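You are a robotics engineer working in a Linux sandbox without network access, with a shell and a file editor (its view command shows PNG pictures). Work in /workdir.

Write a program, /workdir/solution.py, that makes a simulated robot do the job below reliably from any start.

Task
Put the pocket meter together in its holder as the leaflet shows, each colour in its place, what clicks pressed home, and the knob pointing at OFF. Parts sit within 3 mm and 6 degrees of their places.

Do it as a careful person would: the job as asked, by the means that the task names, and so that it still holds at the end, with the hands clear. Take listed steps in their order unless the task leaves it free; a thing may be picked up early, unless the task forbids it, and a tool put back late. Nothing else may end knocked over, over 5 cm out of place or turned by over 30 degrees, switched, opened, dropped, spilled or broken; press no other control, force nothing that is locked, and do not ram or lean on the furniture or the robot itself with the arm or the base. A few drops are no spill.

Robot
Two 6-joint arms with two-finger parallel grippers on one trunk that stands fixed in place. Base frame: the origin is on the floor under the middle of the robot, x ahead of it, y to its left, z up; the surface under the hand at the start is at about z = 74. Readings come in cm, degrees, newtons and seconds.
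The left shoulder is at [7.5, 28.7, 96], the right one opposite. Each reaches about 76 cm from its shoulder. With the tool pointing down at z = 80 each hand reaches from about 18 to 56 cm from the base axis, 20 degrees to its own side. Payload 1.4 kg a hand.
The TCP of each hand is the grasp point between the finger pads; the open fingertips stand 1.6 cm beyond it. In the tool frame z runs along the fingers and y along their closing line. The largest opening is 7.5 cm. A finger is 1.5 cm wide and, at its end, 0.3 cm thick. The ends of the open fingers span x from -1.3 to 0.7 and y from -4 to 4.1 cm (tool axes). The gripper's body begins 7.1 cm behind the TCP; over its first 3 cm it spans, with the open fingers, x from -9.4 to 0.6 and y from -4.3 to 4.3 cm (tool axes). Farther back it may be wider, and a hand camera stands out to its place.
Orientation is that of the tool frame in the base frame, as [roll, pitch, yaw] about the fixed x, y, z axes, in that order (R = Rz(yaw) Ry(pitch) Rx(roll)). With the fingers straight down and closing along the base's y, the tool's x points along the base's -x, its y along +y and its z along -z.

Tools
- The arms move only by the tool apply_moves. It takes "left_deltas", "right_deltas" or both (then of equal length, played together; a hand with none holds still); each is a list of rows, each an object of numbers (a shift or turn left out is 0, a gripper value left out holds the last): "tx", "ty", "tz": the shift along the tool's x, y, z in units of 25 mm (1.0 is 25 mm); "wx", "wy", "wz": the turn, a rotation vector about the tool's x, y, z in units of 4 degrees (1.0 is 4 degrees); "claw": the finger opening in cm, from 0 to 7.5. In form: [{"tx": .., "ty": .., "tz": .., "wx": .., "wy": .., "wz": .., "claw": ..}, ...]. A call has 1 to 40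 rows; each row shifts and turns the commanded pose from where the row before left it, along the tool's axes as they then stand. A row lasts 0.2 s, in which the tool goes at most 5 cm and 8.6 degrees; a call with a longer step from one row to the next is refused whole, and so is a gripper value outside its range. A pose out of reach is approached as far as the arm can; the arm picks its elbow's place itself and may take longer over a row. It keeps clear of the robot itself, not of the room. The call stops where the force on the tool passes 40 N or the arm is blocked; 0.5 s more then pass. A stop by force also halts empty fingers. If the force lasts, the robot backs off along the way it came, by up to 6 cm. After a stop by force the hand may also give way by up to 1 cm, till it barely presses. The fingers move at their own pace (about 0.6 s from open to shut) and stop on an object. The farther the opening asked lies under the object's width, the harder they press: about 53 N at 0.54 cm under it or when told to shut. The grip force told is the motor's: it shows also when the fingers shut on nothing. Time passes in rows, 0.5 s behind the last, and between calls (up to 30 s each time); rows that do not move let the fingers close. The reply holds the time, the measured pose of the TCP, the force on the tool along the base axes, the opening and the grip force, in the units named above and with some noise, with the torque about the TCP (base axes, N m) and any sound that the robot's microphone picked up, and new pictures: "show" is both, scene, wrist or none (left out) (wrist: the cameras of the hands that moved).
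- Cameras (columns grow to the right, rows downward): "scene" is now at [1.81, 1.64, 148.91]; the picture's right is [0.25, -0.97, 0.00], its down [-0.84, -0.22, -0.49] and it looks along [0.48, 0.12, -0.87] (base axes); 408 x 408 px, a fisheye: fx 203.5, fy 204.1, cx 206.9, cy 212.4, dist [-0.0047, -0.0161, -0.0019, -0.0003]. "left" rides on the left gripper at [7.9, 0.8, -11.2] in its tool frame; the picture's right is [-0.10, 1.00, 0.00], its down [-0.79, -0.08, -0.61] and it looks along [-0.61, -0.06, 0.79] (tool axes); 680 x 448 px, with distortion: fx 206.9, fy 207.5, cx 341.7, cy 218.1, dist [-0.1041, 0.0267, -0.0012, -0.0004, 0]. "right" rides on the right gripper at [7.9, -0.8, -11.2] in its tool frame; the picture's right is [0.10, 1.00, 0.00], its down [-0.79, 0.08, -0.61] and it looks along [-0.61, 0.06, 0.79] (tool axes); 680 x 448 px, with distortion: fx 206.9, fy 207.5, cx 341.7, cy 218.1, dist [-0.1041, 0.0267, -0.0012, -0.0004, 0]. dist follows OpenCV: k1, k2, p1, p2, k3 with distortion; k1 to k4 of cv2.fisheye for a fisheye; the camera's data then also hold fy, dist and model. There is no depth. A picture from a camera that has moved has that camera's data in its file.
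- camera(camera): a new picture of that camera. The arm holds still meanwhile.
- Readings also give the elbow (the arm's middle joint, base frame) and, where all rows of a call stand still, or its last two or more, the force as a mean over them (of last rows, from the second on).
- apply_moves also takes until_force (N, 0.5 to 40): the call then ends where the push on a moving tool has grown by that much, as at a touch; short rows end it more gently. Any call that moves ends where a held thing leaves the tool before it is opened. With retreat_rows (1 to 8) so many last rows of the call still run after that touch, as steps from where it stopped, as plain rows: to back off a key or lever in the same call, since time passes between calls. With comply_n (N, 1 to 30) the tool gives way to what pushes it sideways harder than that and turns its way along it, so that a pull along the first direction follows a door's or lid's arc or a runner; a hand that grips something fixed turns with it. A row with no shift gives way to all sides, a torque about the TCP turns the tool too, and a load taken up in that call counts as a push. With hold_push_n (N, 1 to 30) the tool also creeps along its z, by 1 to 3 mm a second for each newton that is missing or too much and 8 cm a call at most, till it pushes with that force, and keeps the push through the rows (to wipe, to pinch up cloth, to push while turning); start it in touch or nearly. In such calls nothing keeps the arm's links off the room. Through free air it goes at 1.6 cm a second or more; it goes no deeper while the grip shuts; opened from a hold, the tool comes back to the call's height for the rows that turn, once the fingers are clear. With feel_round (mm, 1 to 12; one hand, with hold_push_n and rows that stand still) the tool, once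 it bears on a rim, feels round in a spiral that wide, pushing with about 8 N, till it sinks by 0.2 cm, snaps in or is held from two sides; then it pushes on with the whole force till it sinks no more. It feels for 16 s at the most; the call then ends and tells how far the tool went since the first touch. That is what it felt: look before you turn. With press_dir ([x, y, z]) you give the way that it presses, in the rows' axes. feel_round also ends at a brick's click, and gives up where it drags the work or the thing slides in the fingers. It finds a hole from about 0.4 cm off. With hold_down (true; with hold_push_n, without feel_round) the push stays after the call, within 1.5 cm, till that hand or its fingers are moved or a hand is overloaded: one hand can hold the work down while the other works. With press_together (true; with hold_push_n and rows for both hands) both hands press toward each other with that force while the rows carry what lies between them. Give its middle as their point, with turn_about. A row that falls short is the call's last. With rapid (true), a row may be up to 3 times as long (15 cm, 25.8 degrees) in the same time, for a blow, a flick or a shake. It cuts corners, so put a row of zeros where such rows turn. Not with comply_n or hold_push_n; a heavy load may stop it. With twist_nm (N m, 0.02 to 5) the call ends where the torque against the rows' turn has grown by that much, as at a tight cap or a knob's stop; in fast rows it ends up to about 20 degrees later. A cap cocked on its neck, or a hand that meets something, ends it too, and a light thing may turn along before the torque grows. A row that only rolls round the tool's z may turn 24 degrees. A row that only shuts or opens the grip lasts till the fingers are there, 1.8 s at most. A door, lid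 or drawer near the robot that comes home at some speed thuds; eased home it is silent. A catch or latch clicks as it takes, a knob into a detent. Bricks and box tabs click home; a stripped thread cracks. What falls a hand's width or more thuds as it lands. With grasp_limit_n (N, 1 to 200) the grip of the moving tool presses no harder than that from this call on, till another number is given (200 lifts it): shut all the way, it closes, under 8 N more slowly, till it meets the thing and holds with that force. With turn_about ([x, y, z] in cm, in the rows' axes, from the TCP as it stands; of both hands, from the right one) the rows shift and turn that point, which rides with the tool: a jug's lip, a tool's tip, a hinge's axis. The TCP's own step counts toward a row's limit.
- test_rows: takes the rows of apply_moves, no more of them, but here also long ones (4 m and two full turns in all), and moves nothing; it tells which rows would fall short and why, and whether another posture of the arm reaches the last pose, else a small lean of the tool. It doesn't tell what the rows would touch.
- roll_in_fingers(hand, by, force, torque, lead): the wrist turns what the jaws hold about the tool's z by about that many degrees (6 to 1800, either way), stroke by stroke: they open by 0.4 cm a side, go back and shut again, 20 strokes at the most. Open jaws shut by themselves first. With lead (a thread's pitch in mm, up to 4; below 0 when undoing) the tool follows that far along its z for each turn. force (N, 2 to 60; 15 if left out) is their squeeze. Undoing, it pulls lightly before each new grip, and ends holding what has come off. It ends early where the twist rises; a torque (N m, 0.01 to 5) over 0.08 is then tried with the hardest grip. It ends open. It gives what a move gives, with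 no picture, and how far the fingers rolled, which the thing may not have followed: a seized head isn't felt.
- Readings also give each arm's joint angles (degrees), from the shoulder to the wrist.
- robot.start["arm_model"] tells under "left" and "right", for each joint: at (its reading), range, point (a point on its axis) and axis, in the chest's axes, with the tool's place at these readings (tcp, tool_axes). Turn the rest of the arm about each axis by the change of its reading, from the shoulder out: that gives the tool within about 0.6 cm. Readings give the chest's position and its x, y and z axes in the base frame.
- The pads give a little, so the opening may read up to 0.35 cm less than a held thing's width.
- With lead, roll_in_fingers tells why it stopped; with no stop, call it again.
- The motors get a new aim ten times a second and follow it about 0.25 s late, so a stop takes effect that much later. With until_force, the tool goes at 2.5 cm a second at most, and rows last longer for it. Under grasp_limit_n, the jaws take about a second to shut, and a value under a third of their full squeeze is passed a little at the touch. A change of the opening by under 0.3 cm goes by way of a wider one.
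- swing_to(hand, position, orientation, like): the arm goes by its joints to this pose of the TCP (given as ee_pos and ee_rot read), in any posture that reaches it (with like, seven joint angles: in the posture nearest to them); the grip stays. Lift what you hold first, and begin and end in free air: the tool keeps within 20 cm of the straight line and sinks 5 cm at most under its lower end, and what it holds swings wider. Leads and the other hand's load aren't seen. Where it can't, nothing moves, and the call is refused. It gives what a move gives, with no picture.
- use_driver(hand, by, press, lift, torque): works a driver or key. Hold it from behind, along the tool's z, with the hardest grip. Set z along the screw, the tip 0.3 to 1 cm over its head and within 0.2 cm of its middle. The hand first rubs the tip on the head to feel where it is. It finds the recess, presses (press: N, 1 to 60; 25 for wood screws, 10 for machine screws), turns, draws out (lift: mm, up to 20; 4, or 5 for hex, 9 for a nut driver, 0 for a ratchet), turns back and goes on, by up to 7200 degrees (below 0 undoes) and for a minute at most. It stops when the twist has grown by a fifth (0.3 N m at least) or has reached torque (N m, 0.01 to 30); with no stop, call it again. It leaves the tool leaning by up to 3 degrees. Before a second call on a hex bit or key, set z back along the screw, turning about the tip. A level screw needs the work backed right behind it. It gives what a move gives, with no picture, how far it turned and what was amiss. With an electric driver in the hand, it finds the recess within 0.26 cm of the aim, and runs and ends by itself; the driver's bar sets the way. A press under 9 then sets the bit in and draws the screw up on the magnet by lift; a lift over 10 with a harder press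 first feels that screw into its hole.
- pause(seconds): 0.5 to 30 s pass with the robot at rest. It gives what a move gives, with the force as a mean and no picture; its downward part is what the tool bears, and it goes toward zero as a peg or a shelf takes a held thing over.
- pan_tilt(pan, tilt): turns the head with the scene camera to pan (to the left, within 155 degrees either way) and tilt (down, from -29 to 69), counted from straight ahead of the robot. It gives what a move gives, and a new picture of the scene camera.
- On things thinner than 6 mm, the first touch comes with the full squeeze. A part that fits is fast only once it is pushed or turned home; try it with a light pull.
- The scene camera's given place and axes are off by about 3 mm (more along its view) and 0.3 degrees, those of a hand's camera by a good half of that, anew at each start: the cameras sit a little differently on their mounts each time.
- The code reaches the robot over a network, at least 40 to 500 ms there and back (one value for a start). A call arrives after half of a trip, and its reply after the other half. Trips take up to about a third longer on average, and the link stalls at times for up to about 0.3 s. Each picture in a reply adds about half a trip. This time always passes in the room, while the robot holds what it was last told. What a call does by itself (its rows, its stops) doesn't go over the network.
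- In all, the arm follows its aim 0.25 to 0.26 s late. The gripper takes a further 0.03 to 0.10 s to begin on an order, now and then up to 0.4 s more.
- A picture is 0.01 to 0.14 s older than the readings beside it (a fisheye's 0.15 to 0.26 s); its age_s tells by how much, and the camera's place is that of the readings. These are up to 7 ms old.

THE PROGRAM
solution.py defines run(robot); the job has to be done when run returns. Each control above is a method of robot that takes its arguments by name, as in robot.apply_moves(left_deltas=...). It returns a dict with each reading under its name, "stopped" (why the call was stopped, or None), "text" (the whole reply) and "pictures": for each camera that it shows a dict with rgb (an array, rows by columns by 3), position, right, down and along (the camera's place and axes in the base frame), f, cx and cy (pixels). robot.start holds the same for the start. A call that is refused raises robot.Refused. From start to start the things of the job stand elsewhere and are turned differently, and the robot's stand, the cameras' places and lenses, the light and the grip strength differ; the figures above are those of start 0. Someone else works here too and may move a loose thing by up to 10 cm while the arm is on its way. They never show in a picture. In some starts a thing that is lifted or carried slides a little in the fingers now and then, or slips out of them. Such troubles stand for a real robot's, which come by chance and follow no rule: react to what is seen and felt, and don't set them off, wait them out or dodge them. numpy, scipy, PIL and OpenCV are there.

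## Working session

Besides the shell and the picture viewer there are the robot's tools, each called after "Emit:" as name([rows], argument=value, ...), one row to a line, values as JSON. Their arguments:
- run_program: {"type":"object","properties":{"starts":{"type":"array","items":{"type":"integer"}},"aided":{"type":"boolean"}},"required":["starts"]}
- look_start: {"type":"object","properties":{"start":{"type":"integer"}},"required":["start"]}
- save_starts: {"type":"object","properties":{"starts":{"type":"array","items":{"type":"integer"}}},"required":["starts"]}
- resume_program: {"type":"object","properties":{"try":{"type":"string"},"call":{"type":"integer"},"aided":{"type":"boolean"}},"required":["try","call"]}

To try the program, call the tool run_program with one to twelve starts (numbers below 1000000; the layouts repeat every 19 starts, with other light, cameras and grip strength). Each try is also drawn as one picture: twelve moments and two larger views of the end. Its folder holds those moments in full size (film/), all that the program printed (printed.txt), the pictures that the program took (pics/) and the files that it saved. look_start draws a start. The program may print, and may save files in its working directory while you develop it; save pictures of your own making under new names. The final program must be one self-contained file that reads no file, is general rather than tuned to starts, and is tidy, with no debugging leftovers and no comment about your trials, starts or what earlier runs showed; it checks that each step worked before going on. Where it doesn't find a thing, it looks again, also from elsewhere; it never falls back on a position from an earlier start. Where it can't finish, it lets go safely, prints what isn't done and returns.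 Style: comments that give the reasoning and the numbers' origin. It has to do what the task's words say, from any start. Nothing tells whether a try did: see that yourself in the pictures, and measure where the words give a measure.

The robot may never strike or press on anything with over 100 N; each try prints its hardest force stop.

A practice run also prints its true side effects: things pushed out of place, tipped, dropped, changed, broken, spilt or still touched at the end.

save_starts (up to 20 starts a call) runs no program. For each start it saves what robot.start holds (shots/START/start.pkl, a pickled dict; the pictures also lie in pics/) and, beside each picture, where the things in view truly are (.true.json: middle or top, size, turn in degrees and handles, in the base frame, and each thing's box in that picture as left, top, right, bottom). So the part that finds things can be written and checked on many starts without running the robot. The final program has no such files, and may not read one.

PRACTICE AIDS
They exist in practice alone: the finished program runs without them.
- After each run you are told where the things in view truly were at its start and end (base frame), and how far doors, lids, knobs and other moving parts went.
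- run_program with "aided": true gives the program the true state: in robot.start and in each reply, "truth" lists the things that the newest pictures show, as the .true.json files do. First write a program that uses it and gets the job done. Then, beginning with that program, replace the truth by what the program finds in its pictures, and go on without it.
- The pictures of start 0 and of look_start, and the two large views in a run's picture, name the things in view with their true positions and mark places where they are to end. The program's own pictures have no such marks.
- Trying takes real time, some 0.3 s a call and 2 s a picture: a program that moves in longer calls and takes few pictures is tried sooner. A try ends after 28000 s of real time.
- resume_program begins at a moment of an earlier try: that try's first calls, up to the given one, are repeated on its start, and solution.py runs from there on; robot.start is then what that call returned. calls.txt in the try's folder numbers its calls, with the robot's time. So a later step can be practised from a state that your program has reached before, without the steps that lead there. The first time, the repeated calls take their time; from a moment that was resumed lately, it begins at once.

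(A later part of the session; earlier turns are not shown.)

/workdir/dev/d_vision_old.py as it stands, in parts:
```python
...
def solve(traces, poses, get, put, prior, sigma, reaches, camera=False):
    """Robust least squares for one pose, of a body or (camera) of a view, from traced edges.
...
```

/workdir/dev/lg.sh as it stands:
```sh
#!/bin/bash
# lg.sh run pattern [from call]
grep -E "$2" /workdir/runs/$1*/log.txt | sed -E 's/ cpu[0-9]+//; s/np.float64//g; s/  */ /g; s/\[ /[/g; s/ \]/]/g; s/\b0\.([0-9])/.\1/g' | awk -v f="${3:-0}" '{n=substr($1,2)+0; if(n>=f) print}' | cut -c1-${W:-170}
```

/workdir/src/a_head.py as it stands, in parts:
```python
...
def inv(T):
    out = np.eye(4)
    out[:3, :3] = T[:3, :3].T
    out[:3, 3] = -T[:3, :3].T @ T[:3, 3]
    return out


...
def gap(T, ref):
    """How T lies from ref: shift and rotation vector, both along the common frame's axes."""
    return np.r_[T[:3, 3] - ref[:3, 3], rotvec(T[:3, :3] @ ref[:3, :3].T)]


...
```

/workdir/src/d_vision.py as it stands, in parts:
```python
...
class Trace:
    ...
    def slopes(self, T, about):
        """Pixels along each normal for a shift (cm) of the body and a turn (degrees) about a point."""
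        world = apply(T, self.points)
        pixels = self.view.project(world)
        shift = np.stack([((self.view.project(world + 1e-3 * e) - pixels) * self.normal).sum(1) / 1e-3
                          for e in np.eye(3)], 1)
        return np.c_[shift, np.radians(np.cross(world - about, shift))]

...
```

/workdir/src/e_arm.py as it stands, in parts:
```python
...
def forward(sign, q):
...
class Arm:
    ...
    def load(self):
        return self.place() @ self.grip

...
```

```bash
cd /workdir; cat src/b_solids.py src/c_models.py
```

```text
# ---------------------------------------------------------------- shapes made of convex solids

class Solid:
    """The convex hull of some points, with a colour. A solid that is not `traced` only hides and
    backs other things; its own edges are not used for measuring."""

    def __init__(self, points, colour, traced=True):
        self.points = np.asarray(points, float)
        self.colour = np.asarray(colour, float)
        hull = ConvexHull(self.points)
        self.planes = hull.equations[np.unique(hull.equations.round(5) + 0.0, axis=0, return_index=True)[1]]
        self.middle = (self.points.min(0) + self.points.max(0)) / 2
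        self.radius = np.linalg.norm(self.points - self.middle, axis=1).max()
        normals = hull.equations[:, :3]
        self.edges = [np.r_[self.points[face[k - 1]], self.points[face[k - 2]], normals[i], normals[j]]
                      for i, face in enumerate(hull.simplices) for k, j in enumerate(hull.neighbors[i])
                      if traced and j > i and normals[i] @ normals[j] < 0.9995]


def box(x0, x1, y0, y1, z0, z1, colour, traced=True):
    return Solid([(x, y, z) for x in (x0, x1) for y in (y0, y1) for z in (z0, z1)], colour, traced)


def slab(x, y, long, wide, z0, z1, colour, traced=True):
    return box(x - long / 2, x + long / 2, y - wide / 2, y + wide / 2, z0, z1, colour, traced)


def round_(x, y, profile, colour, traced=True, frame=np.eye(4)):
    """A solid of revolution about z from (diameter, height) pairs; 24 sides are round to 0.4 %."""
    a = np.radians(np.arange(0, 360, 15))
    rings = [np.c_[x + 0.503 * d * np.cos(a), y + 0.503 * d * np.sin(a), np.full(24, z)] for d, z in profile]
    return Solid(apply(frame, np.vstack(rings)), colour, traced)


def disc(x, y, diameter, z0, z1, colour, traced=True, frame=np.eye(4)):
    return round_(x, y, [(diameter, z0), (diameter, z1)], colour, traced, frame)


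class Shape:
    def __init__(self, solids):
        self.solids = solids
        self.edges = np.array([e for s in solids for e in s.edges]).reshape(-1, 4, 3)
        self.owner = np.array([i for i, s in enumerate(solids) for _ in s.edges], int)  #DBG
        self.points = np.vstack([s.points for s in solids])
        self.size = np.ptp(self.points, axis=0)
        self.middle = self.points.min(0) + self.size / 2
        self.radius = np.linalg.norm(self.points - self.middle, axis=1).max()
        self.middles = np.array([s.middle for s in solids])
        self.radii = np.array([s.radius for s in solids])


def cast(bodies, eye, rays, shade=None):
    """Follows unit rays from the eye into (shape, pose) bodies: distance, colour and body hit.
    shade tells for points on the first body what share of the light they get at most."""
    depth = np.full(len(rays), np.inf)
    colour = np.full((len(rays), 3), np.nan)
    which = np.full(len(rays), -1)
    for index, (shape, T) in enumerate(bodies):
        origin, local = apply(inv(T), eye), rays @ T[:3, :3]
        towards = shape.middles - origin
        reach = (towards ** 2).sum(1) - shape.radii ** 2
        near = towards @ local.T > np.where(reach > 0, np.sqrt(np.abs(reach)), -np.inf)[:, None]
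        for solid, mask in zip(shape.solids, near):
            ids = np.flatnonzero(mask)
            if not len(ids):
                continue
            slope = solid.planes[:, :3] @ local[ids].T + 1e-12
            t = -(solid.planes[:, :3] @ origin + solid.planes[:, 3])[:, None] / slope
            entries = np.where(slope < 0, t, -np.inf)
            entry = entries.max(0)
            hit = (entry > 0) & (entry < np.where(slope > 0, t, np.inf).min(0)) & (entry < depth[ids])
            ids = ids[hit]
            up = solid.planes[entries[:, hit].argmax(0), :3] @ T[2, :3]
            # The light comes from above: upright faces show at about 0.6 of a level one's value.
            light = 0.6 + 0.4 * np.maximum(up, -0.3)
            if shade and index == 0:
                light = np.minimum(light, shade(eye + rays[ids] * entry[hit, None]))
            colour[ids] = solid.colour * light[:, None]
            depth[ids], which[ids] = entry[hit], index
    return depth, colour, which


# ---------------------------------------------------------------- the things
# Sizes are those of the kit, measured in close pictures. Each thing's frame lies in the middle of
# its underside, with its axes as in the finished meter: x to the display's end, y to the left.

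TABLE = 74.0
BLUE, GREY, SLATE, STEEL = (100, 124, 138), (144, 146, 142), (105, 110, 104), (165, 167, 170)
PURPLE, CREAM, GREEN, PALE_GREEN = (76, 63, 110), (200, 195, 177), (50, 118, 52), (140, 155, 131)
BLACK, WHITE, RED, ORANGE = (48, 49, 49), (222, 220, 216), (175, 50, 44), (213, 138, 58)
YELLOW, GOLD, BRASS, PAPER = (202, 160, 52), (170, 160, 85), (160, 145, 100), (250, 250, 240)
DULL_WHITE = (170, 170, 158)
SIDES = (-1, 1)
RING = (2.0, -5.55)
FILM = 0.004        # the thickness given to print and paint


def ring(x, y, outer, inner, z, colour, ground):
    return [disc(x, y, outer, z, z + FILM, colour), disc(x, y, inner, z, z + 1.5 * FILM, ground)]


def bore(x, y, diameter, z, colour):
    """A hole, as the dark spot that it makes in the face at z."""
    return disc(x, y, diameter, z, z + 2 * FILM, 0.4 * np.array(colour))


def fence(x0, x1, half, thick, z0, z1, colour):
    """Four walls, given by their outer faces."""
    return [box(x0, x1, s * half, s * (half - thick), z0, z1, colour) for s in SIDES] \
        + [box(x, x + s * thick, -half, half, z0, z1, colour) for x, s in ((x0, 1), (x1, -1))]


def bevelled(x0, x1, y0, y1, z0, z1, bevel, colour):
    corners = [(x, y, z) for x in ((x0, 1), (x1, -1)) for y in ((y0, 1), (y1, -1)) for z in ((z0, 1), (z1, -1))]
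    return Solid([[v + s * bevel * (k != free) for k, (v, s) in enumerate(corner)]
                  for corner in corners for free in range(3)], colour)


def holder_shape():
    """The holder with the back shell in it; its frame lies on the table."""
    plate, floor = 0.5, 0.81
    solids = [slab(0, 0, 18.12, 9.92, 0, plate, STEEL), slab(0, 0, 16.3, 5.9, plate, floor, PURPLE)]
    solids += fence(-8.2, 8.2, 3.0, 0.3, plate, 2.8, PURPLE)
    solids += fence(-7.9, 7.9, 2.7, 0.18, floor, 3.05, PURPLE)
    for s in SIDES:
        solids += [box(x0, x1, s * 3.05, s * 3.74, plate, 1.49, CREAM)
                   for x0, x1 in ((-8.95, -6.24), (-1.2, 1.2), (6.24, 8.95))]
        solids += [box(s * 8.25, s * 8.95, y0, y1, plate, 1.49, CREAM)
                   for y0, y1 in ((-3.05, -1.44), (-0.8, 0.8), (1.44, 3.05))]
        solids += [box(x - 0.51, x + 0.51, s * 1.81, s * 2.6, floor, 2.62, PURPLE) for x in (-7.2, 1.4, 7.2)]
        solids += [box(x - 0.1, x + 0.1, s * 1.41, s * 2.6, floor, 1.49, PURPLE) for x in (-4.52, -1.48)]
        solids += [part for t in SIDES for part in ring(t * 5.24, s * 4.4, 0.77, 0.46, plate, BLACK, STEEL)]
        solids += [slab(-3.0 + s * 0.62, -2.04, 0.55, 0.45, floor, floor + FILM, CREAM)]
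    solids += [slab(-3.0, 0.26, 2.32, 4.02, floor, floor + FILM, CREAM),
               slab(-3.0, 0.26, 2.32 - 0.25, 4.02 - 0.25, floor, floor + 2 * FILM, PURPLE)]
    return Shape(solids)


def board_shape():
    top = 0.16
    solids = [slab(0, 0, 15.33, 4.95, 0, top, GREEN),
              slab(-3.4, 0, 1.16, 0.63, top, 0.34, BLACK),
              round_(0.6, 0, [(0.68, top), (0.68, 1.0), (0.56, 1.11)], SLATE)]
    solids += fence(2.76, 5.63, 2.45, 0.17, top, 0.51, WHITE)
    for k, (outer, inner) in enumerate(((3.03, 2.74), (2.4, 2.13), (1.81, 1.48))):
        solids += ring(0.6, 0, outer, inner, top + k * FILM, GOLD, GREEN)
    for s, colour in ((1, WHITE), (-1, ORANGE)):
        solids += [slab(6.6, s * 1.3, 0.94, 0.94, top, 0.91, BLACK),
                   disc(6.6, s * 1.3, 0.37, 0.91, 1.51, SLATE),
                   slab(-3.39, s * 1.3, 1.42, 1.23, top, top + FILM, colour),
                   disc(-6.58, s * 1.31, 0.56, top, 2.6, YELLOW), bore(-6.58, s * 1.31, 0.31, 2.6, BLACK)]
        for t in SIDES:
            x = -3.39 + t * 1.29
            solids += [slab(x, s * 1.3, 0.6, 0.71, top, 0.56, BRASS),
                       slab(-3.39 + t * 1.74, s * 1.3, 0.1, 0.59, top, 0.98, BRASS)]
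            solids += [slab(x, s * 1.3 + u * 0.44, 0.6, 0.12, top, 1.12, BRASS) for u in SIDES]
    return Shape(solids)


def front_shape():
    top = 1.8
    solids = [slab(0, 0, 16.4, 6.0, 0, top, CREAM), bore(0.58, 0, 0.85, top, BLACK),
              box(3.35, 5.0, -1.85, 1.85, top, top + FILM, BLACK, False),
              disc(2.29, 0, 0.3, top, top + FILM, RED)]
    for s, colour in ((1, BLACK), (-1, RED)):
        solids += ring(-6.6, s * 1.3, 2.17, 1.72, top, colour, CREAM)
        solids += [bore(-6.6, s * 1.3, 0.85, top, BLACK), bore(6.58, s * 1.3, 1.19, top, BLACK)]
    return Shape(solids)


def mat_shape():
    """The grey parts board, with the fuses' cradles and the ring that the knob stands in."""
    top = 0.8
    solids = [bevelled(-11.5, 11.5, -9.2, 9.2, -0.2, top, 0.13, GREY)]
    solids += [slab(-8.2 + s * 1.2, y, 0.48, 1.16, top, top + 0.76, BLACK) for s in SIDES for y in (2.0, 6.0)]
    solids += [Solid([apply(flat(*RING, 0, a + b), (r, 0, z)) for b in (0, 30) for r in (0.52, 1.0) for z in (top, top + 0.76)],
                     BLACK) for a in range(0, 360, 30)]
    return Shape(solids)


def tray_shape():
    """The black parts board; the circuit board lies on two rails."""
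    return Shape([bevelled(-10, 10, -7.6, 7.6, -0.2, 0.8, 0.13, BLACK)]
                 + [slab(s * 4.0, -4.5, 0.8, 4.0, 0.8, 1.8, BLACK, False) for s in SIDES])


def fuse_shape(colour):
    lying = pose((0, 0, 0.31), (0, 90, 0))
    return Shape([disc(0, 0, 0.6, -1.0, 1.0, colour, frame=lying)]
                 + [disc(0, 0, 0.6, s * 1.0, s * 1.6, STEEL, frame=lying) for s in SIDES])


def battery_shape():
    """Its terminals point to -y."""
    return Shape([bevelled(-1.31, 1.31, -1.14, 2.45, 0, 1.68, 0.13, RED),
                  bevelled(-1.31, 1.31, -2.03, -1.14, 0, 1.68, 0.13, BLACK)]
                 + [disc(s * 0.6, 0, 0.58, 2.0, 2.45, STEEL, frame=pose((0, 0, 0.85), (90, 0, 0))) for s in SIDES])


def button_shape(colour):
    return Shape([round_(0, 0, [(1.08, 0), (1.08, 1.21), (0.81, 1.38)], colour)])


def collar_shape(colour):
    return Shape([disc(0, 0, 1.56, 0, 0.98, colour), bore(0, 0, 0.97, 0.98, colour)])


def knob_shape():
    """The arrow points along x."""
    top = 2.18
    return Shape([round_(0, 0, [(0.55, 0), (0.75, 0.12), (0.75, 0.68)], PURPLE), disc(0, 0, 2.88, 0.68, 1.08, PURPLE),
                  bevelled(-1.4, 1.4, -0.45, 0.45, 0.9, top, 0.17, PURPLE),
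                  Solid([(x, y, z) for x, y in ((1.31, 0), (0.29, 0.29), (0.29, -0.29)) for z in (top, top + FILM)], WHITE)])


# A shut finger's sections at tip, knee and root, in the tool's frame: z, x from, x to, y from, y to.
FINGER = np.array([(1.5, -0.62, 0.59, 0.0, 0.27), (-1.14, -2.9, 0.57, 0.06, 0.75), (-5.99, -5.49, 0.53, 0.37, 2.81)])


def finger_shape(side):
    return Shape([Solid([(x, side * y, z) for z, x0, x1, y0, y1 in pair for x in (x0, x1) for y in (y0, y1)], BLACK)
                  for pair in (FINGER[:2], FINGER[1:])])


SHAPES = {
    1: finger_shape(1), -1: finger_shape(-1),
    'palm': Shape([box(-9.4, 0.9, -6.5, 6.5, -12.0, -6.0, BLACK, False)]),
    'table': Shape([box(-24, 40, -29.5, 80, -3, 0, BLUE, False)]),
    'leaflet': Shape([Solid([(x, s * 21.2, z) for x, z in ((-8.3, 0), (8.3, 0), (0, 26.6)) for s in SIDES], PAPER)]),
    'holder': holder_shape(), 'mat': mat_shape(), 'tray': tray_shape(),
    'battery': battery_shape(), 'board': board_shape(), 'front shell': front_shape(), 'knob': knob_shape(),
    'white fuse': fuse_shape(WHITE), 'orange fuse': fuse_shape(ORANGE),
    'white button': button_shape(WHITE), 'black button': button_shape(BLACK),
    'black collar': collar_shape(BLACK), 'red collar': collar_shape(RED),
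    'rotor': Shape([disc(0, 0, 3.17, 0, 0.36, YELLOW), disc(0, 0, 1.55, 0.36, 1.32, YELLOW), bore(0, 0, 0.97, 1.32, YELLOW)]),
    'display': Shape([slab(0, 0, 2.4, 4.4, 0, 1.16, DULL_WHITE), slab(0, 0, 2.26, 4.3, 1.16, 1.39, PALE_GREEN)]),
}
FURNITURE = ('holder', 'mat', 'tray')
ON_TRAY = ('board', 'front shell')
# Big things come first, so that a small one is not seen in a piece of a big one of its colour.
ON_MAT = ('battery', 'rotor', 'knob', 'display', 'orange fuse', 'white fuse', 'black collar', 'red collar',
          'black button', 'white button')
ROUND = ('rotor', 'black collar', 'red collar', 'black button', 'white button')
TWO_WAY = ('display', 'orange fuse', 'white fuse')      # the same after half a turn
```

```bash
cd /workdir; cat dev/replay.py; cat dev/lib.py | head -50; ls /tmp/looks_*; for s in 24 20 33; do python dev/ins.py 017_start$s; done
```

```text
# replay.py RUN : runs the present sources on the recorded replies; saves what each look saw
exec(open('/workdir/dev/lib.py').read())
import copy
run=sys.argv[1]; cs=calls(run); P=pictures(run); d=glob.glob(f'/workdir/runs/{run}*')[0]
class Fake:
    Refused=ValueError
    def __init__(s):
        s.start=cs[0][3]; s.n=0; s.t=0
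        for c in ('left','right','scene'): s.start['pictures'][c]=loadpic(f'{d}/pics/000_{c}.png')
    def __getattr__(s,name):
        def call(**kw):
            s.n+=1; n,nm,k,r=cs[s.n]; assert nm==name,(n,nm,name)
            if n in P: r['pictures']={P[n][0]:P[n][1]}
            return r
        return call
REC=Fake(); out={}
def log(*a): pass
look=Bench.look
def mylook(self,arm):
    v=look(self,arm)
    if v: out[REC.n]=dict(side=arm.side,motors=arm.motors,way=arm.way,errors=arm.errors,T=v.T,rgb=v.rgb.clip(0,255).astype(np.uint8),pic={k:x for k,x in P[REC.n][1].items() if k!='rgb'},mount=arm.mount,width=arm.width,held=arm.held and arm.held.name,grip=arm.grip,things={k:(t.T,t.seated) for k,t in self.things.items()})
    return v
Bench.look=mylook
try:
    job=Job(REC); job.survey()
    for name in PARTS: job.fit(name)
except Exception as e: print(repr(e))
pickle.dump(out,open(f'/tmp/looks_{run}.pkl','wb')); print(run,len(out))
import glob, pickle, json, sys
for f in sorted(glob.glob('/workdir/src/[a-z]_*.py')): exec(compile(open(f).read(), f, 'exec'))
np.set_printoptions(suppress=True, linewidth=200, precision=3)
from PIL import Image, ImageDraw
def loadpic(path):
    p = json.load(open(path[:-4] + '.json')); p['rgb'] = np.array(Image.open(path).convert('RGB')); return p
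def render(view, bodies, crop=None, ss=1):
    h, w = view.rgb.shape[:2]; l, t, r, b = crop or (0, 0, w, h)
    u, v = np.meshgrid(l + (np.arange((r - l) * ss) + .5) / ss - .5, t + (np.arange((b - t) * ss) + .5) / ss - .5)
    c = cast(bodies, view.T[:3, 3], view.rays(np.stack([u, v], -1)))[1]
    return np.nan_to_num(c).reshape(*u.shape, 3).clip(0, 255).astype(np.uint8)
def overlay(view, bodies, indices, crop=None, sc=3, spacing=2.5):
    h, w = view.rgb.shape[:2]; l, t, r, b = crop or (0, 0, w, h)
    im = cv2.warpAffine(view.rgb.astype(np.uint8), np.array([[sc, 0, (.5 - l) * sc - .5], [0, sc, (.5 - t) * sc - .5]]), ((r - l) * sc, (b - t) * sc), flags=cv2.INTER_CUBIC)
    for i in indices:
        tr = Trace(view, bodies, i); tr.measure(bodies[i][1], 2); m = tr.misses(bodies[i][1])
        for p, wt, mm in zip(tr.pixels, tr.weight, m):
            q = ((p - [l, t] + .5) * sc - .5) * 16
            cv2.circle(im, (int(q[0]), int(q[1])), 14, (0, 255, 0) if wt > .3 and abs(mm) < .6 else (255, 255, 0) if wt > .3 else (255, 0, 0), -1, cv2.LINE_AA, 4)
    return im[::-1, ::-1] if not view.fisheye else im
def sheet(ims, cols, path='/tmp/a.png', labels=None):
    w = max(i.shape[1] for i in ims); h = max(i.shape[0] for i in ims)
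    W = Image.new('RGB', (w * cols, h * ((len(ims) + cols - 1) // cols)))
    for k, im in enumerate(ims):
        W.paste(Image.fromarray(np.ascontiguousarray(im)), ((k % cols) * w, (k // cols) * h))
        if labels: ImageDraw.Draw(W).text(((k % cols) * w + 3, (k // cols) * h + 3), str(labels[k]), fill='yellow')
    W.save(path)
def ortho(view, T, xr, yr, z, ppc=60, grid=True):
    """top view of plane z in frame T: X up, Y left"""
    xs = np.arange(xr[1], xr[0], -1 / ppc); ys = np.arange(yr[1], yr[0], -1 / ppc)
    Y, X = np.meshgrid(ys, xs)
    px = view.project(apply(T, np.stack([X, Y, np.full_like(X, z)], -1)))
    im = cv2.remap(view.rgb, px.astype(np.float32), None, cv2.INTER_CUBIC).clip(0, 255).astype(np.uint8)
    if grid:
        for x in range(int(np.ceil(xr[0])), int(xr[1]) + 1):
            for y in range(int(np.ceil(yr[0])), int(yr[1]) + 1):
                cv2.drawMarker(im, (int(round((yr[1] - y) * ppc)), int(round((xr[1] - x) * ppc))), (0, 255, 255) if x and y else (255, 0, 0), cv2.MARKER_CROSS, 7)
    return im
def tool(r,side):
    T=np.eye(4); T[:3,:3]=Rotation.from_euler('xyz',r[side+'_ee_rot'],degrees=True).as_matrix(); T[:3,3]=r[side+'_ee_pos']; return T
def handbodies(T,w): return [(SHAPES[s],T@flat(0,s*w/2,0)) for s in SIDES]+[(SHAPES['palm'],T)]
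def mount_of(r,side):
    v=View(r['pictures'][side]); v.T=inv(tool(r,side))@v.T
    b=handbodies(np.eye(4),r[side+'_gripper_width'])+[(SHAPES['table'],pose((-20,-15,12),(180,0,0)))]
    fit_view(v,b,[0,1],(.2,.2,.2,.2,.2,.2),rounds=((6,4),(3,2,2)),spacing=2)
    return v.T
NAMES={'meter board':'board','display block':'display','switch rotor':'rotor','block battery':'battery','meter front shell':'front shell','range knob':'knob','black socket collar':'black collar','red socket collar':'red collar','parts board':'mat','meter back shell':'holder'}
def truth_poses(things):
    out={}
    for t in things:
/tmp/looks_015_start20.pkl
/tmp/looks_015_start21.pkl
/tmp/looks_015_start25.pkl
/tmp/looks_015_start26.pkl
/tmp/looks_017_start20.pkl
/tmp/looks_017_start24.pkl
/tmp/looks_017_start33.pkl
== battery relay
  24@18 r30 8m| 7m4l(.0,.3,-.2)
== battery
  24@45 l8
  24@51 l8 7m| 5m3l(1.7,1.0,3.6) p7(.5) p12(-3.5)* S.83/.84(-.2,.6,1.2;1,-0)
== board
  24@76 l16 5m| 11m6l(.0,.3,-1.1) S.82/.81(-.5,-.2,1.0;-0,0)
== white fuse
  24@106 l16 4m| 10m4l(-.1,.5,.3) p7(-1.0) p12(-5.0)* S.72/.71(-.3,.1,-.3;0,-2)
== orange fuse
  24@134 l8 3m| 19m6l(-1.0,-.3,1.1) p7(-3.7)* S.79/.81(-.5,-.0,-.2;-0,0)
== white button
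  24@171 l24 5m| 11m6l(-.7,.5,-2.6)* S.9/.93(-1.0,.4,1.1;0,-1)
== black button
  24@201 l30 5m| 26m6l(.2,-.4,-2.7)* S.86/.86(.2,.2,-.5;2,2)
== rotor
  24@246 l16 4m| 19m6l(-.8,.5,-2.4) S.95/.95(-.2,.6,.6;-0,-1)
== display relay
  24@283 r24 4m| 7m4l(.2,-.0,.3)
== display
  24@306 l24 6m| 12m6l(.1,-.7,-2.1) S.92/.94(.4,-.1,.5;1,-2)
== front shell
  24@338 l16 3m| 9m3l(-1.3,.8,-1.9)* S.89/.89(-.5,.3,.4;-0,-0)
== knob relay
  24@361 r16 4m| 8m4l(-.4,-.1,-.9)
== knob
  24@385 l36 6m| 13m6l(-.0,-.3,-2.5)* S.86/.86(.4,-.2,-.4;0,-0)
== black collar
  24@418 l16 13m| 7m3l(.4,.8,-2.1)* S.92/.93(.1,.1,-.0;0,1)
== red collar
  24@449 l24 5m| 14m6l(.3,-.1,-2.2)* S.84/.85(.3,.1,-.4;1,1)
== battery relay
  20@16 r8 3m| 6m3l(-.2,-.7,-1.4)
== battery
  20@36 r8 4m| SLID 11m6l(1.6,1.2,4.8) p7(3.7) p12(1.8) p17(-.7) 13m5l(-.4,2.0,1.0) p7(-.1) p12(-5.4)* S.68/.68(.4,-.5,.6;-1,-0)
== board
  20@88 l8 6m| 14m5l(1.1,.5,-1.1) S.79/.79(.2,-.1,.8;-0,-0)
== white fuse
  20@121 l8 6m| 10m6l(-.9,.2,1.5) p7(-1.1) p12(-4.1)* S.76/.73(-.2,-.1,-.1;0,-1)
== orange fuse
  20@153 l8 6m| 14m6l(.2,.8,1.0) p7(-2.6)* S.79/.8(-.4,.1,-.3;-0,0)
== white button
  20@188 l24 8m| SLID 19m6l(.3,.2,-.9)* S.94/.94(-.8,.6,.9;-0,-0)
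== black button
  20@229 l24 5m| 27m6l(2.4,-2.4,3.0) p7(1.4) p12(.2) p17(-2.2) 24m6l(1.9,-1.2,-2.3)* S.78/.8(-.2,.1,-.6;1,1)
== rotor
  20@308 r16 5m| 4m2l(.4,1.3,-1.6) S.9/.9(.2,.3,.5;0,-1)
== display
  20@327 r24 6m| 14m5l(.5,-.5,-1.2) S.84/.86(.0,.0,.7;1,-1)
== front shell
  20@360 l8 4m| 6m4l(.0,-.3,-.3) p7(-2.0)* S.85/.85(-.1,-.3,.8;-0,-0)
== knob
  20@383 r16 4m| 17m6l(-.4,-.4,-.7)* S.89/.88(.4,-.0,-.6;-0,0)
== black collar
  20@418 r8 6m| 6m3l(-.1,1.1,-1.9)* S.78/.78(-.0,-.1,-.3;0,0)
== red collar
  20@441 l16 5m| 22m6l(-1.5,-1.8,3.8) p7(2.9) p12(1.9) <STOPPED stopped in row 6 (left hand): the force on the tool > <INTERRUPTED red collar stopped in row 6 (left hand): the for> <EXTRA {'heard': 'pop', 'stops so far': '1, the hardest at 40> SLID 12m6l(1.9,-2.1,-2.3) p7(-3.4) p12(-4.1) p17(-5.0) <EXTRA {'heard': 'pop', 'stops so far': '1, the hardest at 40> 26m6l(1.9,-2.0,-2.6)* <EXTRA {'heard': 'pop', 'stops so far': '1, the hardest at 40> S.77/.8(.5,-.4,-.1;3,2) <NOT SEATED red collar>
  20@538 l8 6m| 4m2l(1.3,-.6,-1.5) p7(-3.0)* <EXTRA {'heard': 'pop', 'stops so far': '1, the hardest at 40> S.75/.77(.1,.2,-.9;2,1) <NOT SEATED red collar>
  20@559 l8 8m| <EXTRA {'heard': 'pop', 'stops so far': '1, the hardest at 40> 19m6l(1.1,-.8,-2.2)* S.85/.86(.3,-.2,-1.0;2,2)
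== battery
  33@16 r16 6m| <STOPPED stopped in row 7 (right hand): the held thing left t> <INTERRUPTED battery stopped in row 7 (right hand): the held >
  33@29 r16 5m| SLID 14m6l(.3,.5,3.1) p7(1.0) p12(-4.1)* S.73/.73(.1,-.5,1.1;-1,0)
== board
  33@64 l8 5m| 11m6l(-.3,-.3,.2) S.85/.85(.4,-.0,.5;-0,-0)
== white fuse
  33@94 l-12 4m| 6m3l(-.7,.4,.8) p7(-1.8) p12(-3.2) p17(-3.8) 8m5l(-2.2,.8,-4.3) p7(-8.5) p12(-1.9) p17(-11.4) 5m3l(-2.8,1.6,-4.9) p7(-6.6) p12(-7.6) p17(-8.6) SLID 6m4l(-1.8,.9,-5.7) p7(-11.8) p12(-16.2) p17(-16.7) 2m1l(-4.1,1.5,-8.6) p7(-14.8) p12(-16.0) p17(-16.9) 7m2l(-4.3,2.0,-1.1) p7(-17.7) p12(-19.0) p17(-2.8) <BACK white fuse> 6m4l(-.8,-.8,1.8)
```

```bash
cd /workdir; export OMP_NUM_THREADS=1 OPENBLAS_NUM_THREADS=1; cat > /tmp/an1.py <<'E'
exec(open('/workdir/dev/lib.py').read())
rows=[]
for run in ('017_start20','017_start24','017_start33'):
    L=pickle.load(open(f'/tmp/looks_{run}.pkl','rb')); ks=sorted(L)
    for a,b in zip(ks,ks[1:]):
        A,B=L[a],L[b]
        if A['side']!=B['side'] or not A['held'] or A['held']!=B['held']: continue
        dq=B['motors']-A['motors']
        if np.abs(dq).max()>1.5 or b-a>12: continue
        sg=1 if A['side']=='left' else -1
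        J=slopes(lambda q: forward(sg,q+A['errors'][:6]),A['motors'])
        # holder frame is fixed, so camera poses compare
        d=gap(B['T']@inv(B['mount']),A['T']@inv(A['mount']))
        rows.append((run,a,b,A['held'],dq,J,d,A['way'],B['way'],A['errors'][9:15]))
print(len(rows))
X=np.concatenate([r[5][:3]*r[4] for r in rows]); y=np.concatenate([r[6][:3] for r in rows])
g=np.linalg.lstsq(X,y,rcond=None)[0]; print('gains',g,'res',(y-X@g).reshape(-1,3).std(0),'raw',(y-X.sum(1)).reshape(-1,3).std(0))
print('dq sd',np.std([r[4] for r in rows],0))
X2=np.concatenate([r[5][:3]*(r[4]-r[9]*(r[8]-r[7])) for r in rows]); print('present model',(y-X2.sum(1)).reshape(-1,3).std(0))
g=np.linalg.lstsq(X2,y,rcond=None)[0]; print('gains',g,'res',(y-X2@g).reshape(-1,3).std(0))
for r in rows[:45]:
    q=np.linalg.solve(r[5],r[6])
    print(r[1],r[2],r[3][:8],'dq',r[4].round(2),'seen',q.round(2),'way',r[7].round(1),r[8].round(1))
E
python /tmp/an1.py
```

```text
124
gains [0.285 1.017 0.999 0.999 1.017 0.253] res [0.022 0.02  0.016] raw [0.034 0.048 0.016]
dq sd [0.09  0.146 0.182 0.284 0.299 0.136]
present model [0.034 0.046 0.018]
gains [0.296 1.017 1.002 1.003 1.013 0.   ] res [0.024 0.02  0.018]
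28 31 battery dq [ 0.11  0.01  0.01 -0.03 -0.3   0.05] seen [ 0.01 -0.01  0.03 -0.02 -0.38 -0.01] way [ 1.  1.  1. -1.  1.  1.] [ 1.  1.  1. -1.  1.  1.]
49 51 battery dq [-0.04 -0.04  0.04 -0.03 -0.01  0.26] seen [-0.01  0.05 -0.13  0.1  -0.01  0.24] way [ 1.  1.  1. -1.  1. -1.] [ 1.  1. -1.  1.  1.  1.]
51 53 battery dq [ 0.02 -0.03 -0.02  0.17 -0.01  0.36] seen [ 0.01  0.   -0.06  0.2   0.    0.38] way [ 1.  1. -1.  1.  1.  1.] [ 1.  1. -1.  1.  1.  1.]
53 55 battery dq [ 0.03  0.03 -0.05  0.01  0.    0.02] seen [ 0.    0.07 -0.16  0.11 -0.01 -0.  ] way [ 1.  1. -1.  1.  1.  1.] [ 1.  1. -1.  1.  1.  1.]
55 60 battery dq [ 0.1  -0.05  0.01 -0.23  0.06  0.02] seen [ 0.03 -0.04  0.02 -0.25 -0.01  0.02] way [ 1.  1. -1.  1.  1.  1.] [ 1.  1. -1.  1.  1.  1.]
66 71 battery dq [-0.02  0.02 -0.08 -0.36  0.43 -0.  ] seen [ 0.   -0.   -0.01 -0.38  0.49  0.  ] way [ 1. -1. -1.  1.  1.  1.] [ 1.  -1.  -1.  -0.8  0.9  1. ]
71 74 battery dq [ 0.02 -0.04  0.09  0.04 -0.16  0.01] seen [ 0.01  0.02 -0.01  0.08 -0.11  0.01] way [ 1.  -1.  -1.  -0.8  0.9  1. ] [ 1. -1. -1.  1. -1.  1.]
74 79 battery dq [-0.07  0.01  0.7  -0.44  0.03 -0.01] seen [-0.01  0.07  0.68 -0.42 -0.06 -0.02] way [ 1. -1. -1.  1. -1.  1.] [ 1. -1. -1. -1.  1.  1.]
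103 108 board dq [-0.05 -0.04  0.06  0.39  0.05 -0.01] seen [ 0.01  0.   -0.05  0.46  0.03  0.  ] way [ 1.  1.  1. -1. -1. -1.] [ 1.  1.  1.  1. -1. -1.]
108 114 board dq [ 0.06 -0.   -0.04 -0.11  0.13  0.19] seen [ 0.01 -0.01  0.01 -0.15  0.11  0.14] way [ 1.  1.  1.  1. -1. -1.] [ 1.  1.  1.  1. -1.  1.]
114 116 board dq [ 0.09 -0.01 -0.01  0.01  0.63  0.55] seen [-0.    0.02 -0.04  0.02  0.58  0.55] way [ 1.  1.  1.  1. -1.  1.] [1. 1. 1. 1. 1. 1.]
136 139 white fu dq [-0.03  0.03 -0.18  0.4   0.51  0.02] seen [ 0.01 -0.02 -0.03  0.34  0.52  0.01] way [ 1.  1.  1. -1. -1.  1.] [1. 1. 1. 1. 1. 1.]
139 142 white fu dq [-0.05 -0.01  0.01 -0.09  0.01 -0.  ] seen [-0.   -0.03  0.04 -0.11  0.    0.  ] way [1. 1. 1. 1. 1. 1.] [ 1.  1.  1. -1.  1.  1.]
142 144 white fu dq [-0.02 -0.01  0.03 -0.04  0.02 -0.  ] seen [-0.   -0.01  0.01 -0.04  0.    0.01] way [ 1.  1.  1. -1.  1.  1.] [ 1.  1.  1. -1.  1.  1.]
144 146 white fu dq [-0.04 -0.06  0.1  -0.06  0.01 -0.01] seen [ 0.   -0.01  0.   -0.    0.01  0.01] way [ 1.  1.  1. -1.  1.  1.] [ 1.  1.  1. -1.  1.  1.]
168 171 orange f dq [ 0.03 -0.09  0.08 -0.12 -0.38  0.06] seen [ 0.01 -0.03  0.01 -0.07 -0.4   0.01] way [-1.  1.  1. -1. -1. -1.] [-1.  1.  1.  1. -1. -1.]
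171 175 orange f dq [ 0.01 -0.05  0.03 -0.01  0.   -0.  ] seen [ 0.01 -0.02  0.01 -0.01 -0.   -0.01] way [-1.  1.  1.  1. -1. -1.] [-1.  1.  1. -1. -1. -1.]
175 177 orange f dq [-0.   -0.01  0.01 -0.01 -0.    0.01] seen [ 0.   -0.01  0.02 -0.   -0.    0.01] way [-1.  1.  1. -1. -1. -1.] [-1.   1.   1.  -0.9 -1.  -1. ]
177 182 orange f dq [ 0.05 -0.07  0.12 -0.08  0.31 -0.02] seen [ 0.02 -0.03  0.03 -0.03  0.32  0.  ] way [-1.   1.   1.  -0.9 -1.  -1. ] [-1.  1.  1. -1. -1. -1.]
205 214 white bu dq [ 0.13 -0.06  0.67 -0.2   0.6   0.04] seen [ 0.01 -0.04  0.6  -0.16  0.62 -0.02] way [-1.  1.  1. -1. -1. -1.] [-1.  1.  1. -1.  1. -1.]
214 217 white bu dq [-0.07  0.01  0.05 -0.27 -0.33 -0.01] seen [ 0.   -0.02  0.04 -0.21 -0.28  0.01] way [-1.  1.  1. -1.  1. -1.] [-1.  1.  1. -1. -1. -1.]
217 222 white bu dq [-0.05 -0.07  0.65 -0.58  0.03  0.03] seen [-0.   -0.04  0.67 -0.61  0.09  0.01] way [-1.  1.  1. -1. -1. -1.] [-1.  1.  1. -1. -1. -1.]
222 224 white bu dq [ 0.   -0.04 -0.05  0.54 -0.39  0.01] seen [-0.17  0.16 -0.35  0.66 -0.59 -0.16] way [-1.  1.  1. -1. -1. -1.] [-1.  1. -1.  1. -1. -1.]
243 247 black bu dq [ 0.    0.01 -0.08  0.44  0.13  0.01] seen [ 0.   -0.01 -0.03  0.45  0.18  0.  ] way [-1.  1.  1. -1. -1. -1.] [-1.  1.  1. -1. -1. -1.]
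247 255 black bu dq [ 0.08 -0.02 -0.08  0.02  0.   -0.02] seen [ 0.02 -0.05 -0.06  0.02  0.   -0.  ] way [-1.  1.  1. -1. -1. -1.] [-1.  1.  1. -1.  1. -1.]
255 259 black bu dq [-0.07 -0.09  0.08 -0.18 -0.26  0.  ] seen [ 0.01 -0.03 -0.01 -0.16 -0.25  0.02] way [-1.  1.  1. -1.  1. -1.] [-1.  1.  1. -1. -1. -1.]
259 270 black bu dq [ 0.03  0.   -0.16  0.43  0.23  0.03] seen [ 0.02 -0.05 -0.09  0.42  0.22  0.02] way [-1.  1.  1. -1. -1. -1.] [-1.   1.   1.   0.7 -1.  -1. ]
270 276 black bu dq [ 0.02  0.42 -0.62  0.94 -0.07 -0.04] seen [-0.02  0.69 -1.17  1.32 -0.14 -0.21] way [-1.   1.   1.   0.7 -1.  -1. ] [-1. -1. -1.  1. -1. -1.]
276 279 black bu dq [-0.   -0.02  0.12 -0.33 -0.07  0.05] seen [-0.01 -0.01  0.16 -0.37 -0.11  0.02] way [-1. -1. -1.  1. -1. -1.] [-1. -1. -1.  1. -1. -1.]
279 285 black bu dq [ 0.01 -0.01 -0.04  0.1   0.03  0.  ] seen [-0.   -0.03 -0.01  0.07  0.03  0.02] way [-1. -1. -1.  1. -1. -1.] [-1. -1. -1. -1. -1. -1.]
285 294 black bu dq [-0.15 -0.11  0.09 -0.22 -0.01 -0.03] seen [-0.02 -0.08  0.07 -0.2   0.    0.03] way [-1. -1. -1. -1. -1. -1.] [-1. -1. -1.  1. -1. -1.]
294 301 black bu dq [-0.   -0.01 -0.09  0.26  0.3  -0.02] seen [-0.02 -0.05 -0.01  0.2   0.32  0.01] way [-1. -1. -1.  1. -1. -1.] [-1. -1. -1.  1. -1. -1.]
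301 303 black bu dq [ 0.11 -0.02  0.05 -0.08  0.04  0.03] seen [ 0.   -0.03  0.04 -0.05  0.   -0.  ] way [-1. -1. -1.  1. -1. -1.] [-1.  -1.  -1.   0.4 -1.  -1. ]
342 346 display dq [ 0.06 -0.02  0.04 -0.25  0.01  0.  ] seen [-0.02  0.01 -0.07 -0.14 -0.02 -0.02] way [-1.  1.  1. -1.  1.  1.] [-1.  1.  1.  1.  1.  1.]
346 351 display dq [ 0.07 -0.01 -0.02  0.01  0.03  0.01] seen [-0.   -0.   -0.03  0.02  0.03  0.  ] way [-1.  1.  1.  1.  1.  1.] [-1.   1.   1.   0.6  1.   1. ]
351 355 display dq [ 0.    0.06 -0.14 -0.06 -0.2   0.01] seen [ 0.    0.02 -0.09 -0.07 -0.19 -0.01] way [-1.   1.   1.   0.6  1.   1. ] [-1.  1.  1.  1. -1.  1.]
373 375 front sh dq [ 0.    0.15 -0.23  0.59 -0.21 -0.01] seen [-0.03  0.05 -0.1   0.6  -0.21 -0.03] way [-1.  1.  1. -1.  1. -1.] [-1.  1.  1.  1. -1. -1.]
375 377 front sh dq [-0.01 -0.08  0.13 -0.05 -0.14 -0.03] seen [ 0.   -0.02  0.04 -0.02 -0.14 -0.  ] way [-1.  1.  1.  1. -1. -1.] [-1.  1.  1.  1. -1. -1.]
396 403 knob dq [ 0.21 -0.04 -0.01  0.31  0.5   0.08] seen [ 0.04 -0.05  0.03  0.27  0.45 -0.01] way [ 1.  1.  1. -1. -1. -1.] [ 1.  1.  1. -1.  1. -1.]
403 407 knob dq [-0.1   0.    0.04  0.02 -0.53 -0.04] seen [-0.01  0.04 -0.08  0.07 -0.5  -0.  ] way [ 1.  1.  1. -1.  1. -1.] [ 1.  1.  1. -1. -1. -1.]
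407 409 knob dq [-0.06 -0.07  0.07 -0.08  0.14 -0.02] seen [ 0.01 -0.03  0.01 -0.05  0.14  0.  ] way [ 1.  1.  1. -1. -1. -1.] [ 1.  1.  1. -1.  1. -1.]
409 413 knob dq [ 0.07 -0.   -0.01  0.02  0.52  0.02] seen [ 0.02 -0.01 -0.03  0.06  0.51 -0.01] way [ 1.  1.  1. -1.  1. -1.] [ 1.   1.   1.   0.5  1.  -1. ]
433 436 black co dq [-0.03 -0.1   0.15  0.15 -0.11  0.  ] seen [-0.01 -0.01 -0.    0.21 -0.12 -0.01] way [ 1.  1.  1. -1. -1.  1.] [ 1.  1.  1.  1. -1.  1.]
455 459 red coll dq [-0.07  0.07 -0.01  0.11 -0.07 -0.02] seen [ 0.02  0.01 -0.    0.12 -0.05  0.01] way [-1.  1.  1. -1. -1. -1.] [-1.   1.   1.   0.8 -1.  -1. ]
459 467 red coll dq [-0.06 -0.08  0.03  0.2   0.07  0.02] seen [ 0.03 -0.06  0.03  0.2   0.11  0.02] way [-1.   1.   1.   0.8 -1.  -1. ] [-1.   1.   1.  -0.2 -1.  -1. ]
```

```bash
cd /workdir; W=170 dev/lg.sh 017_start20 'trim|follow|load|in |press|crept' 240 | head -75
```

```text
[240 494s] follow left 18 step [-34.66 -7.28 2.16 4.64 4.67 8.79] miss [-.07 -.03 -.21 -.05 -.32 -.01] sag [-.09 -.31 -.04 -.28 .01 -.05] drag [.07 .38 -.18 .22 .15 -.09]
[241 494s] crept [.07 -.25 .34 -.04 .06 -.05]
[241 494s] load .91 [-.01 -0. -0. -0. .02 .01] .97 [-.13 -0. .18 -.04 -.12 .61] 
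[242 498s] follow left 5 step [-.33 2.37 2.22 -5.54 -.46 -.35] miss [-.08 .08 .08 .24 .07 -.09] sag [-.1 -.31 -.08 -.29 -.05 -.05] drag [.08 .38 -.15 .21 .11 -.09]
[243 498s] crept [.12 -.26 .33 -.01 -.01 -.06]
[243 498s] load .92 [-.01 -0. -0. -0. .01 .01] .96 [-.11 0. .17 -.04 -.13 .74] 
[243 498s] trim [0. .92 0. .05 .24 0.] [0. .85 0. .02 .08 0.]
[244 501s] follow left 3 step [0. 0. 0. 0. .22 0.] miss [.05 -.24 .39 -.06 -.07 -.07] sag [-.11 -.29 -.07 -.25 -.04 -.07] drag [.09 .39 -.14 .18 .1 -.08]
[244 501s] trim [0. .85 0. .39 -.2 0.] [0. .8 0. .18 .06 0.]
[245 503s] follow left 3 step [0. 0. 0. .38 -.18 0.] miss [.07 .01 -.04 -.47 -0. .01] sag [-.11 -.29 -.07 -.25 -.05 -.07] drag [.09 .39 -.14 .18 .09 -.08]
[245 503s] trim [0. .85 0. -.52 -.19 0.] [0. .79 0. .24 .06 0.]
[246 505s] follow left 3 step [0. 0. 0. -.51 -.19 0.] miss [-.03 -.01 .03 -.08 -.18 -0.] sag [-.11 -.29 -.07 -.34 -.05 -.07] drag [.09 .39 -.14 .13 .09 -.08]
[246 505s] trim [0. .85 0. -.04 -.09 0.] [0. .8 0. .02 .03 0.]
[247 505s] crept [.09 -.23 .3 -.03 .03 -.05]
[247 505s] load .92 [-0. -0. 0. -0. -0. .01] .96 [-.11 0. .18 -.03 -.18 .47] 
[247 505s] trim [0. .95 0. -.36 .07 0.] [0. .88 0. .17 .02 0.]
[248 508s] follow left 3 step [0. 0. 0. -.36 0. 0.] miss [0. -.23 .35 .26 .02 -.05] sag [-.11 -.29 -.07 -.35 -.11 -.07] drag [.09 .39 -.14 .13 .13 -.08]
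[248 508s] trim [0. .88 0. .63 .1 0.] [0. .82 0. .29 .03 0.]
[249 510s] follow left 3 step [0. 0. 0. .62 0. 0.] miss [.13 .02 -.05 .17 .02 -.01] sag [-.11 -.29 -.07 -.3 -.11 -.07] drag [.09 .39 -.14 .1 .13 -.08]
[249 510s] trim [0. .88 0. .11 -.25 0.] [0. .82 0. .05 .08 0.]
[250 511s] follow left 3 step [0. 0. 0. .11 -.25 0.] miss [.04 .01 .01 .11 .04 0.] sag [-.11 -.29 -.07 -.27 -.11 -.07] drag [.09 .39 -.14 .12 .13 -.08]
[250 511s] trim [0. .89 0. .12 -.08 0.] [0. .83 0. .05 .03 0.]
[251 513s] follow left 3 step [0. 0. 0. .11 0. 0.] miss [-.07 .03 0. -.39 -.01 0.] sag [-.11 -.29 -.07 -.21 -.1 -.07] drag [.09 .39 -.14 .16 .12 -.08]
[251 513s] trim [0. .92 0. -.39 .11 0.] [0. .85 0. .18 .03 0.]
[252 515s] follow left 3 step [0. 0. 0. -.38 0. 0.] miss [-.01 .01 .02 -.26 0. -0.] sag [-.11 -.29 -.07 -.29 -.1 -.07] drag [.09 .39 -.14 .11 .12 -.08]
[252 515s] trim [0. .93 0. -.24 .12 0.] [0. .87 0. .11 .04 0.]
[253 517s] follow left 3 step [0. 0. 0. -.24 0. 0.] miss [-.05 -.04 .03 -.19 .01 -0.] sag [-.11 -.29 -.07 -.34 -.1 -.07] drag [.09 .39 -.14 .15 .12 -.08]
[253 517s] trim [0. .9 0. -.16 .27 0.] [0. .84 0. .07 .09 0.]
[254 519s] follow left 3 step [0. 0. 0. -.16 .26 0.] miss [.01 .08 -.06 -.01 -.05 0.] sag [-.11 -.29 -.07 -.42 -.1 -.07] drag [.09 .39 -.14 .19 .12 -.08]
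[254 519s] trim [0. .95 0. -.07 -.08 0.] [0. .89 0. .03 .03 0.]
[255 519s] crept [.14 -.15 .22 0. .04 -.08]
[255 519s] load .92 [-0. -0. 0. -0. -0. .01] .96 [-.1 0. .18 -.03 -.19 .53] 
[255 519s] trim [0. 1.03 0. -.32 .12 0.] [0. .96 0. .15 .04 0.]
[256 522s] follow left 3 step [0. 0. 0. -.32 0. 0.] miss [.06 -.16 .28 .44 .03 -.07] sag [-.11 -.29 -.07 -.42 -.11 -.07] drag [.09 .39 -.14 .19 .12 -.08]
[256 522s] trim [0. .98 0. .74 -0. 0.] [0. .92 0. .34 0. 0.]
[257 524s] follow left 3 step [0. 0. 0. .73 0. 0.] miss [.07 .02 -.03 -.11 .01 -0.] sag [-.11 -.29 -.07 -.33 -.11 -.07] drag [.09 .39 -.14 .14 .12 -.08]
[257 524s] trim [0. .99 0. -.16 -.2 0.] [0. .92 0. .07 .06 0.]
[258 525s] follow left 3 step [0. 0. 0. -.15 -.17 0.] miss [.07 -.01 .03 .08 .04 -0.] sag [-.11 -.29 -.07 -.35 -.11 -.07] drag [.09 .39 -.14 .13 .12 -.08]
[258 525s] trim [0. .99 0. .11 -.15 0.] [0. .92 0. .05 .05 0.]
[259 525s] crept [.13 -.25 .35 -.03 -.01 -.08]
[259 525s] load .91 [-0. 0. 0. -0. -0. 0.] .96 [-.12 -0. .2 -.04 -.18 .68] 
[259 525s] trim [0. 1.06 0. -.14 .41 0.] [0. .98 0. .06 .13 0.]
[260 528s] follow left 3 step [0. 0. 0. -.14 .38 0.] miss [-0. -.24 .35 -.17 -.15 -.07] sag [-.11 -.29 -.07 -.34 -.1 -.07] drag [.09 .39 -.14 .12 .11 -.08]
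[260 528s] trim [0. .98 0. .19 -.12 0.] [0. .91 0. .09 .04 0.]
[261 530s] follow left 3 step [0. 0. 0. .18 0. 0.] miss [0. 0. 0. .18 0. 0.] sag [-.11 -.29 -.07 -.41 -.13 -.07] drag [.09 .39 -.14 .16 .09 -.08]
[261 530s] trim [0. .98 0. .19 -.12 0.] [0. .91 0. .09 .04 0.]
[262 532s] follow left 3 step [0. 0. 0. .18 0. 0.] miss [.03 .04 -.03 -.27 .02 -.01] sag [-.11 -.29 -.07 -.33 -.13 -.07] drag [.09 .39 -.14 .21 .09 -.08]
[262 532s] trim [0. 1.01 0. -.31 -.17 0.] [0. .94 0. .14 .05 0.]
[263 534s] follow left 3 step [0. 0. 0. -.3 -.13 0.] miss [.05 -.05 .09 -.29 .15 0.] sag [-.11 -.29 -.07 -.39 -.13 -.07] drag [.09 .39 -.14 .17 .09 -.08]
[263 534s] trim [0. .99 0. -.2 -0. 0.] [0. .92 0. .09 0. 0.]
[264 535s] follow left 3 step [0. 0. 0. -.19 0. 0.] miss [-.05 .05 -.01 .47 -.02 0.] sag [-.11 -.29 -.07 -.48 -.1 -.07] drag [.09 .39 -.14 .23 .08 -.08]
[264 535s] trim [0. 1.03 0. .47 .12 0.] [0. .96 0. .22 .04 0.]
[265 537s] follow left 3 step [0. 0. 0. .46 0. 0.] miss [.01 -.01 .03 .19 .03 -.01] sag [-.11 -.29 -.07 -.39 -.1 -.07] drag [.09 .39 -.14 .18 .08 -.08]
[265 537s] trim [0. 1.04 0. .22 .11 0.] [0. .97 0. .1 .04 0.]
[266 539s] follow left 3 step [0. 0. 0. .22 0. 0.] miss [.01 .01 0. .21 -0. 0.] sag [-.11 -.29 -.07 -.35 -.1 -.07] drag [.09 .39 -.14 .2 .08 -.08]
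[266 539s] trim [0. 1.05 0. .22 .07 0.] [0. .98 0. .1 .02 0.]
[267 540s] follow left 3 step [0. 0. 0. .22 0. 0.] miss [.04 -.01 -.01 -.18 -.01 0.] sag [-.11 -.29 -.07 -.27 -.1 -.07] drag [.09 .39 -.14 .25 .08 -.08]
[267 540s] trim [0. 1.04 0. -.2 -.06 0.] [0. .96 0. .09 .02 0.]
[268 542s] follow left 3 step [0. 0. 0. -.19 0. 0.] miss [-0. 0. .01 -.18 0. -0.] sag [-.11 -.29 -.07 -.31 -.1 -.07] drag [.09 .39 -.14 .23 .08 -.08]
[268 542s] trim [0. 1.04 0. -.17 -.05 0.] [0. .97 0. .08 .02 0.]
[269 544s] follow left 3 step [0. 0. 0. -.16 0. 0.] miss [-.01 .01 .01 -.16 0. -0.] sag [-.11 -.29 -.07 -.38 -.1 -.07] drag [.09 .39 -.14 .27 .08 -.08]
[270 544s] crept [.11 -.2 .28 -.03 .01 -.05]
[270 544s] load .91 [0. 0. 0. -0. -.01 -0.] .96 [-.11 0. .2 -.03 -.19 .43] 
[271 549s] follow left 13 step [0. 2.93 0. -.95 0. 0.] miss [.02 1.22 .26 .31 0. -.05] sag [-.11 -.29 -.07 -.45 -.1 -.07] drag [.09 .39 -.14 .31 .08 -.08]
[271 549s] in [.24 -.24 .3 -.3 -.45 .02] [-4.3, 3.4, 5.2] .99 False
[272 551s] press7 [.14 -.27 .14 -.42 -.44 -.07] [-1.5, .6, 10.7] .99 False
[273 553s] press12 [.11 -.14 .02 -.31 -.2 -.08] [-.1, -.3, 15.7] .99 False
[274 555s] press17 [-.08 -.15 -.22 -.16 .2 -.21] [.6, .5, 19.6] 1.0 False
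[275 558s] follow left 5 step [0. -1.33 -1.14 2.45 0. 0.] miss [.1 .06 .03 .03 -.2 0.] sag [-.11 -.29 -.07 -.45 -.1 -.07] drag [.09 .39 -.14 .31 .08 -.08]
[276 558s] crept [.12 -.22 .32 -.01 .04 .01]
[276 558s] load .93 [-.02 0. -0. -0. .03 0.] .98 [-.1 -0. .1 -.02 -.05 .34] 
[276 558s] trim [0. 1.02 0. -.51 .33 0.] [0. .94 0. .23 .11 0.]
[277 561s] follow left 3 step [0. 0. 0. -.49 .3 0.] miss [.11 -.16 .16 .8 .05 -.09] sag [-.11 -.28 -.06 -.45 -.1 -.07] drag [.09 .38 -.14 .32 .08 -.08]
[277 561s] trim [0. .92 0. .98 -.23 0.] [0. .86 0. .45 .07 0.]
[278 563s] follow left 3 step [0. 0. 0. .96 -.19 0.] miss [.09 -.04 -.01 -.03 .21 -0.] sag [-.11 -.28 -.06 -.29 -.09 -.07] drag [.09 .38 -.14 .22 .08 -.08]
```

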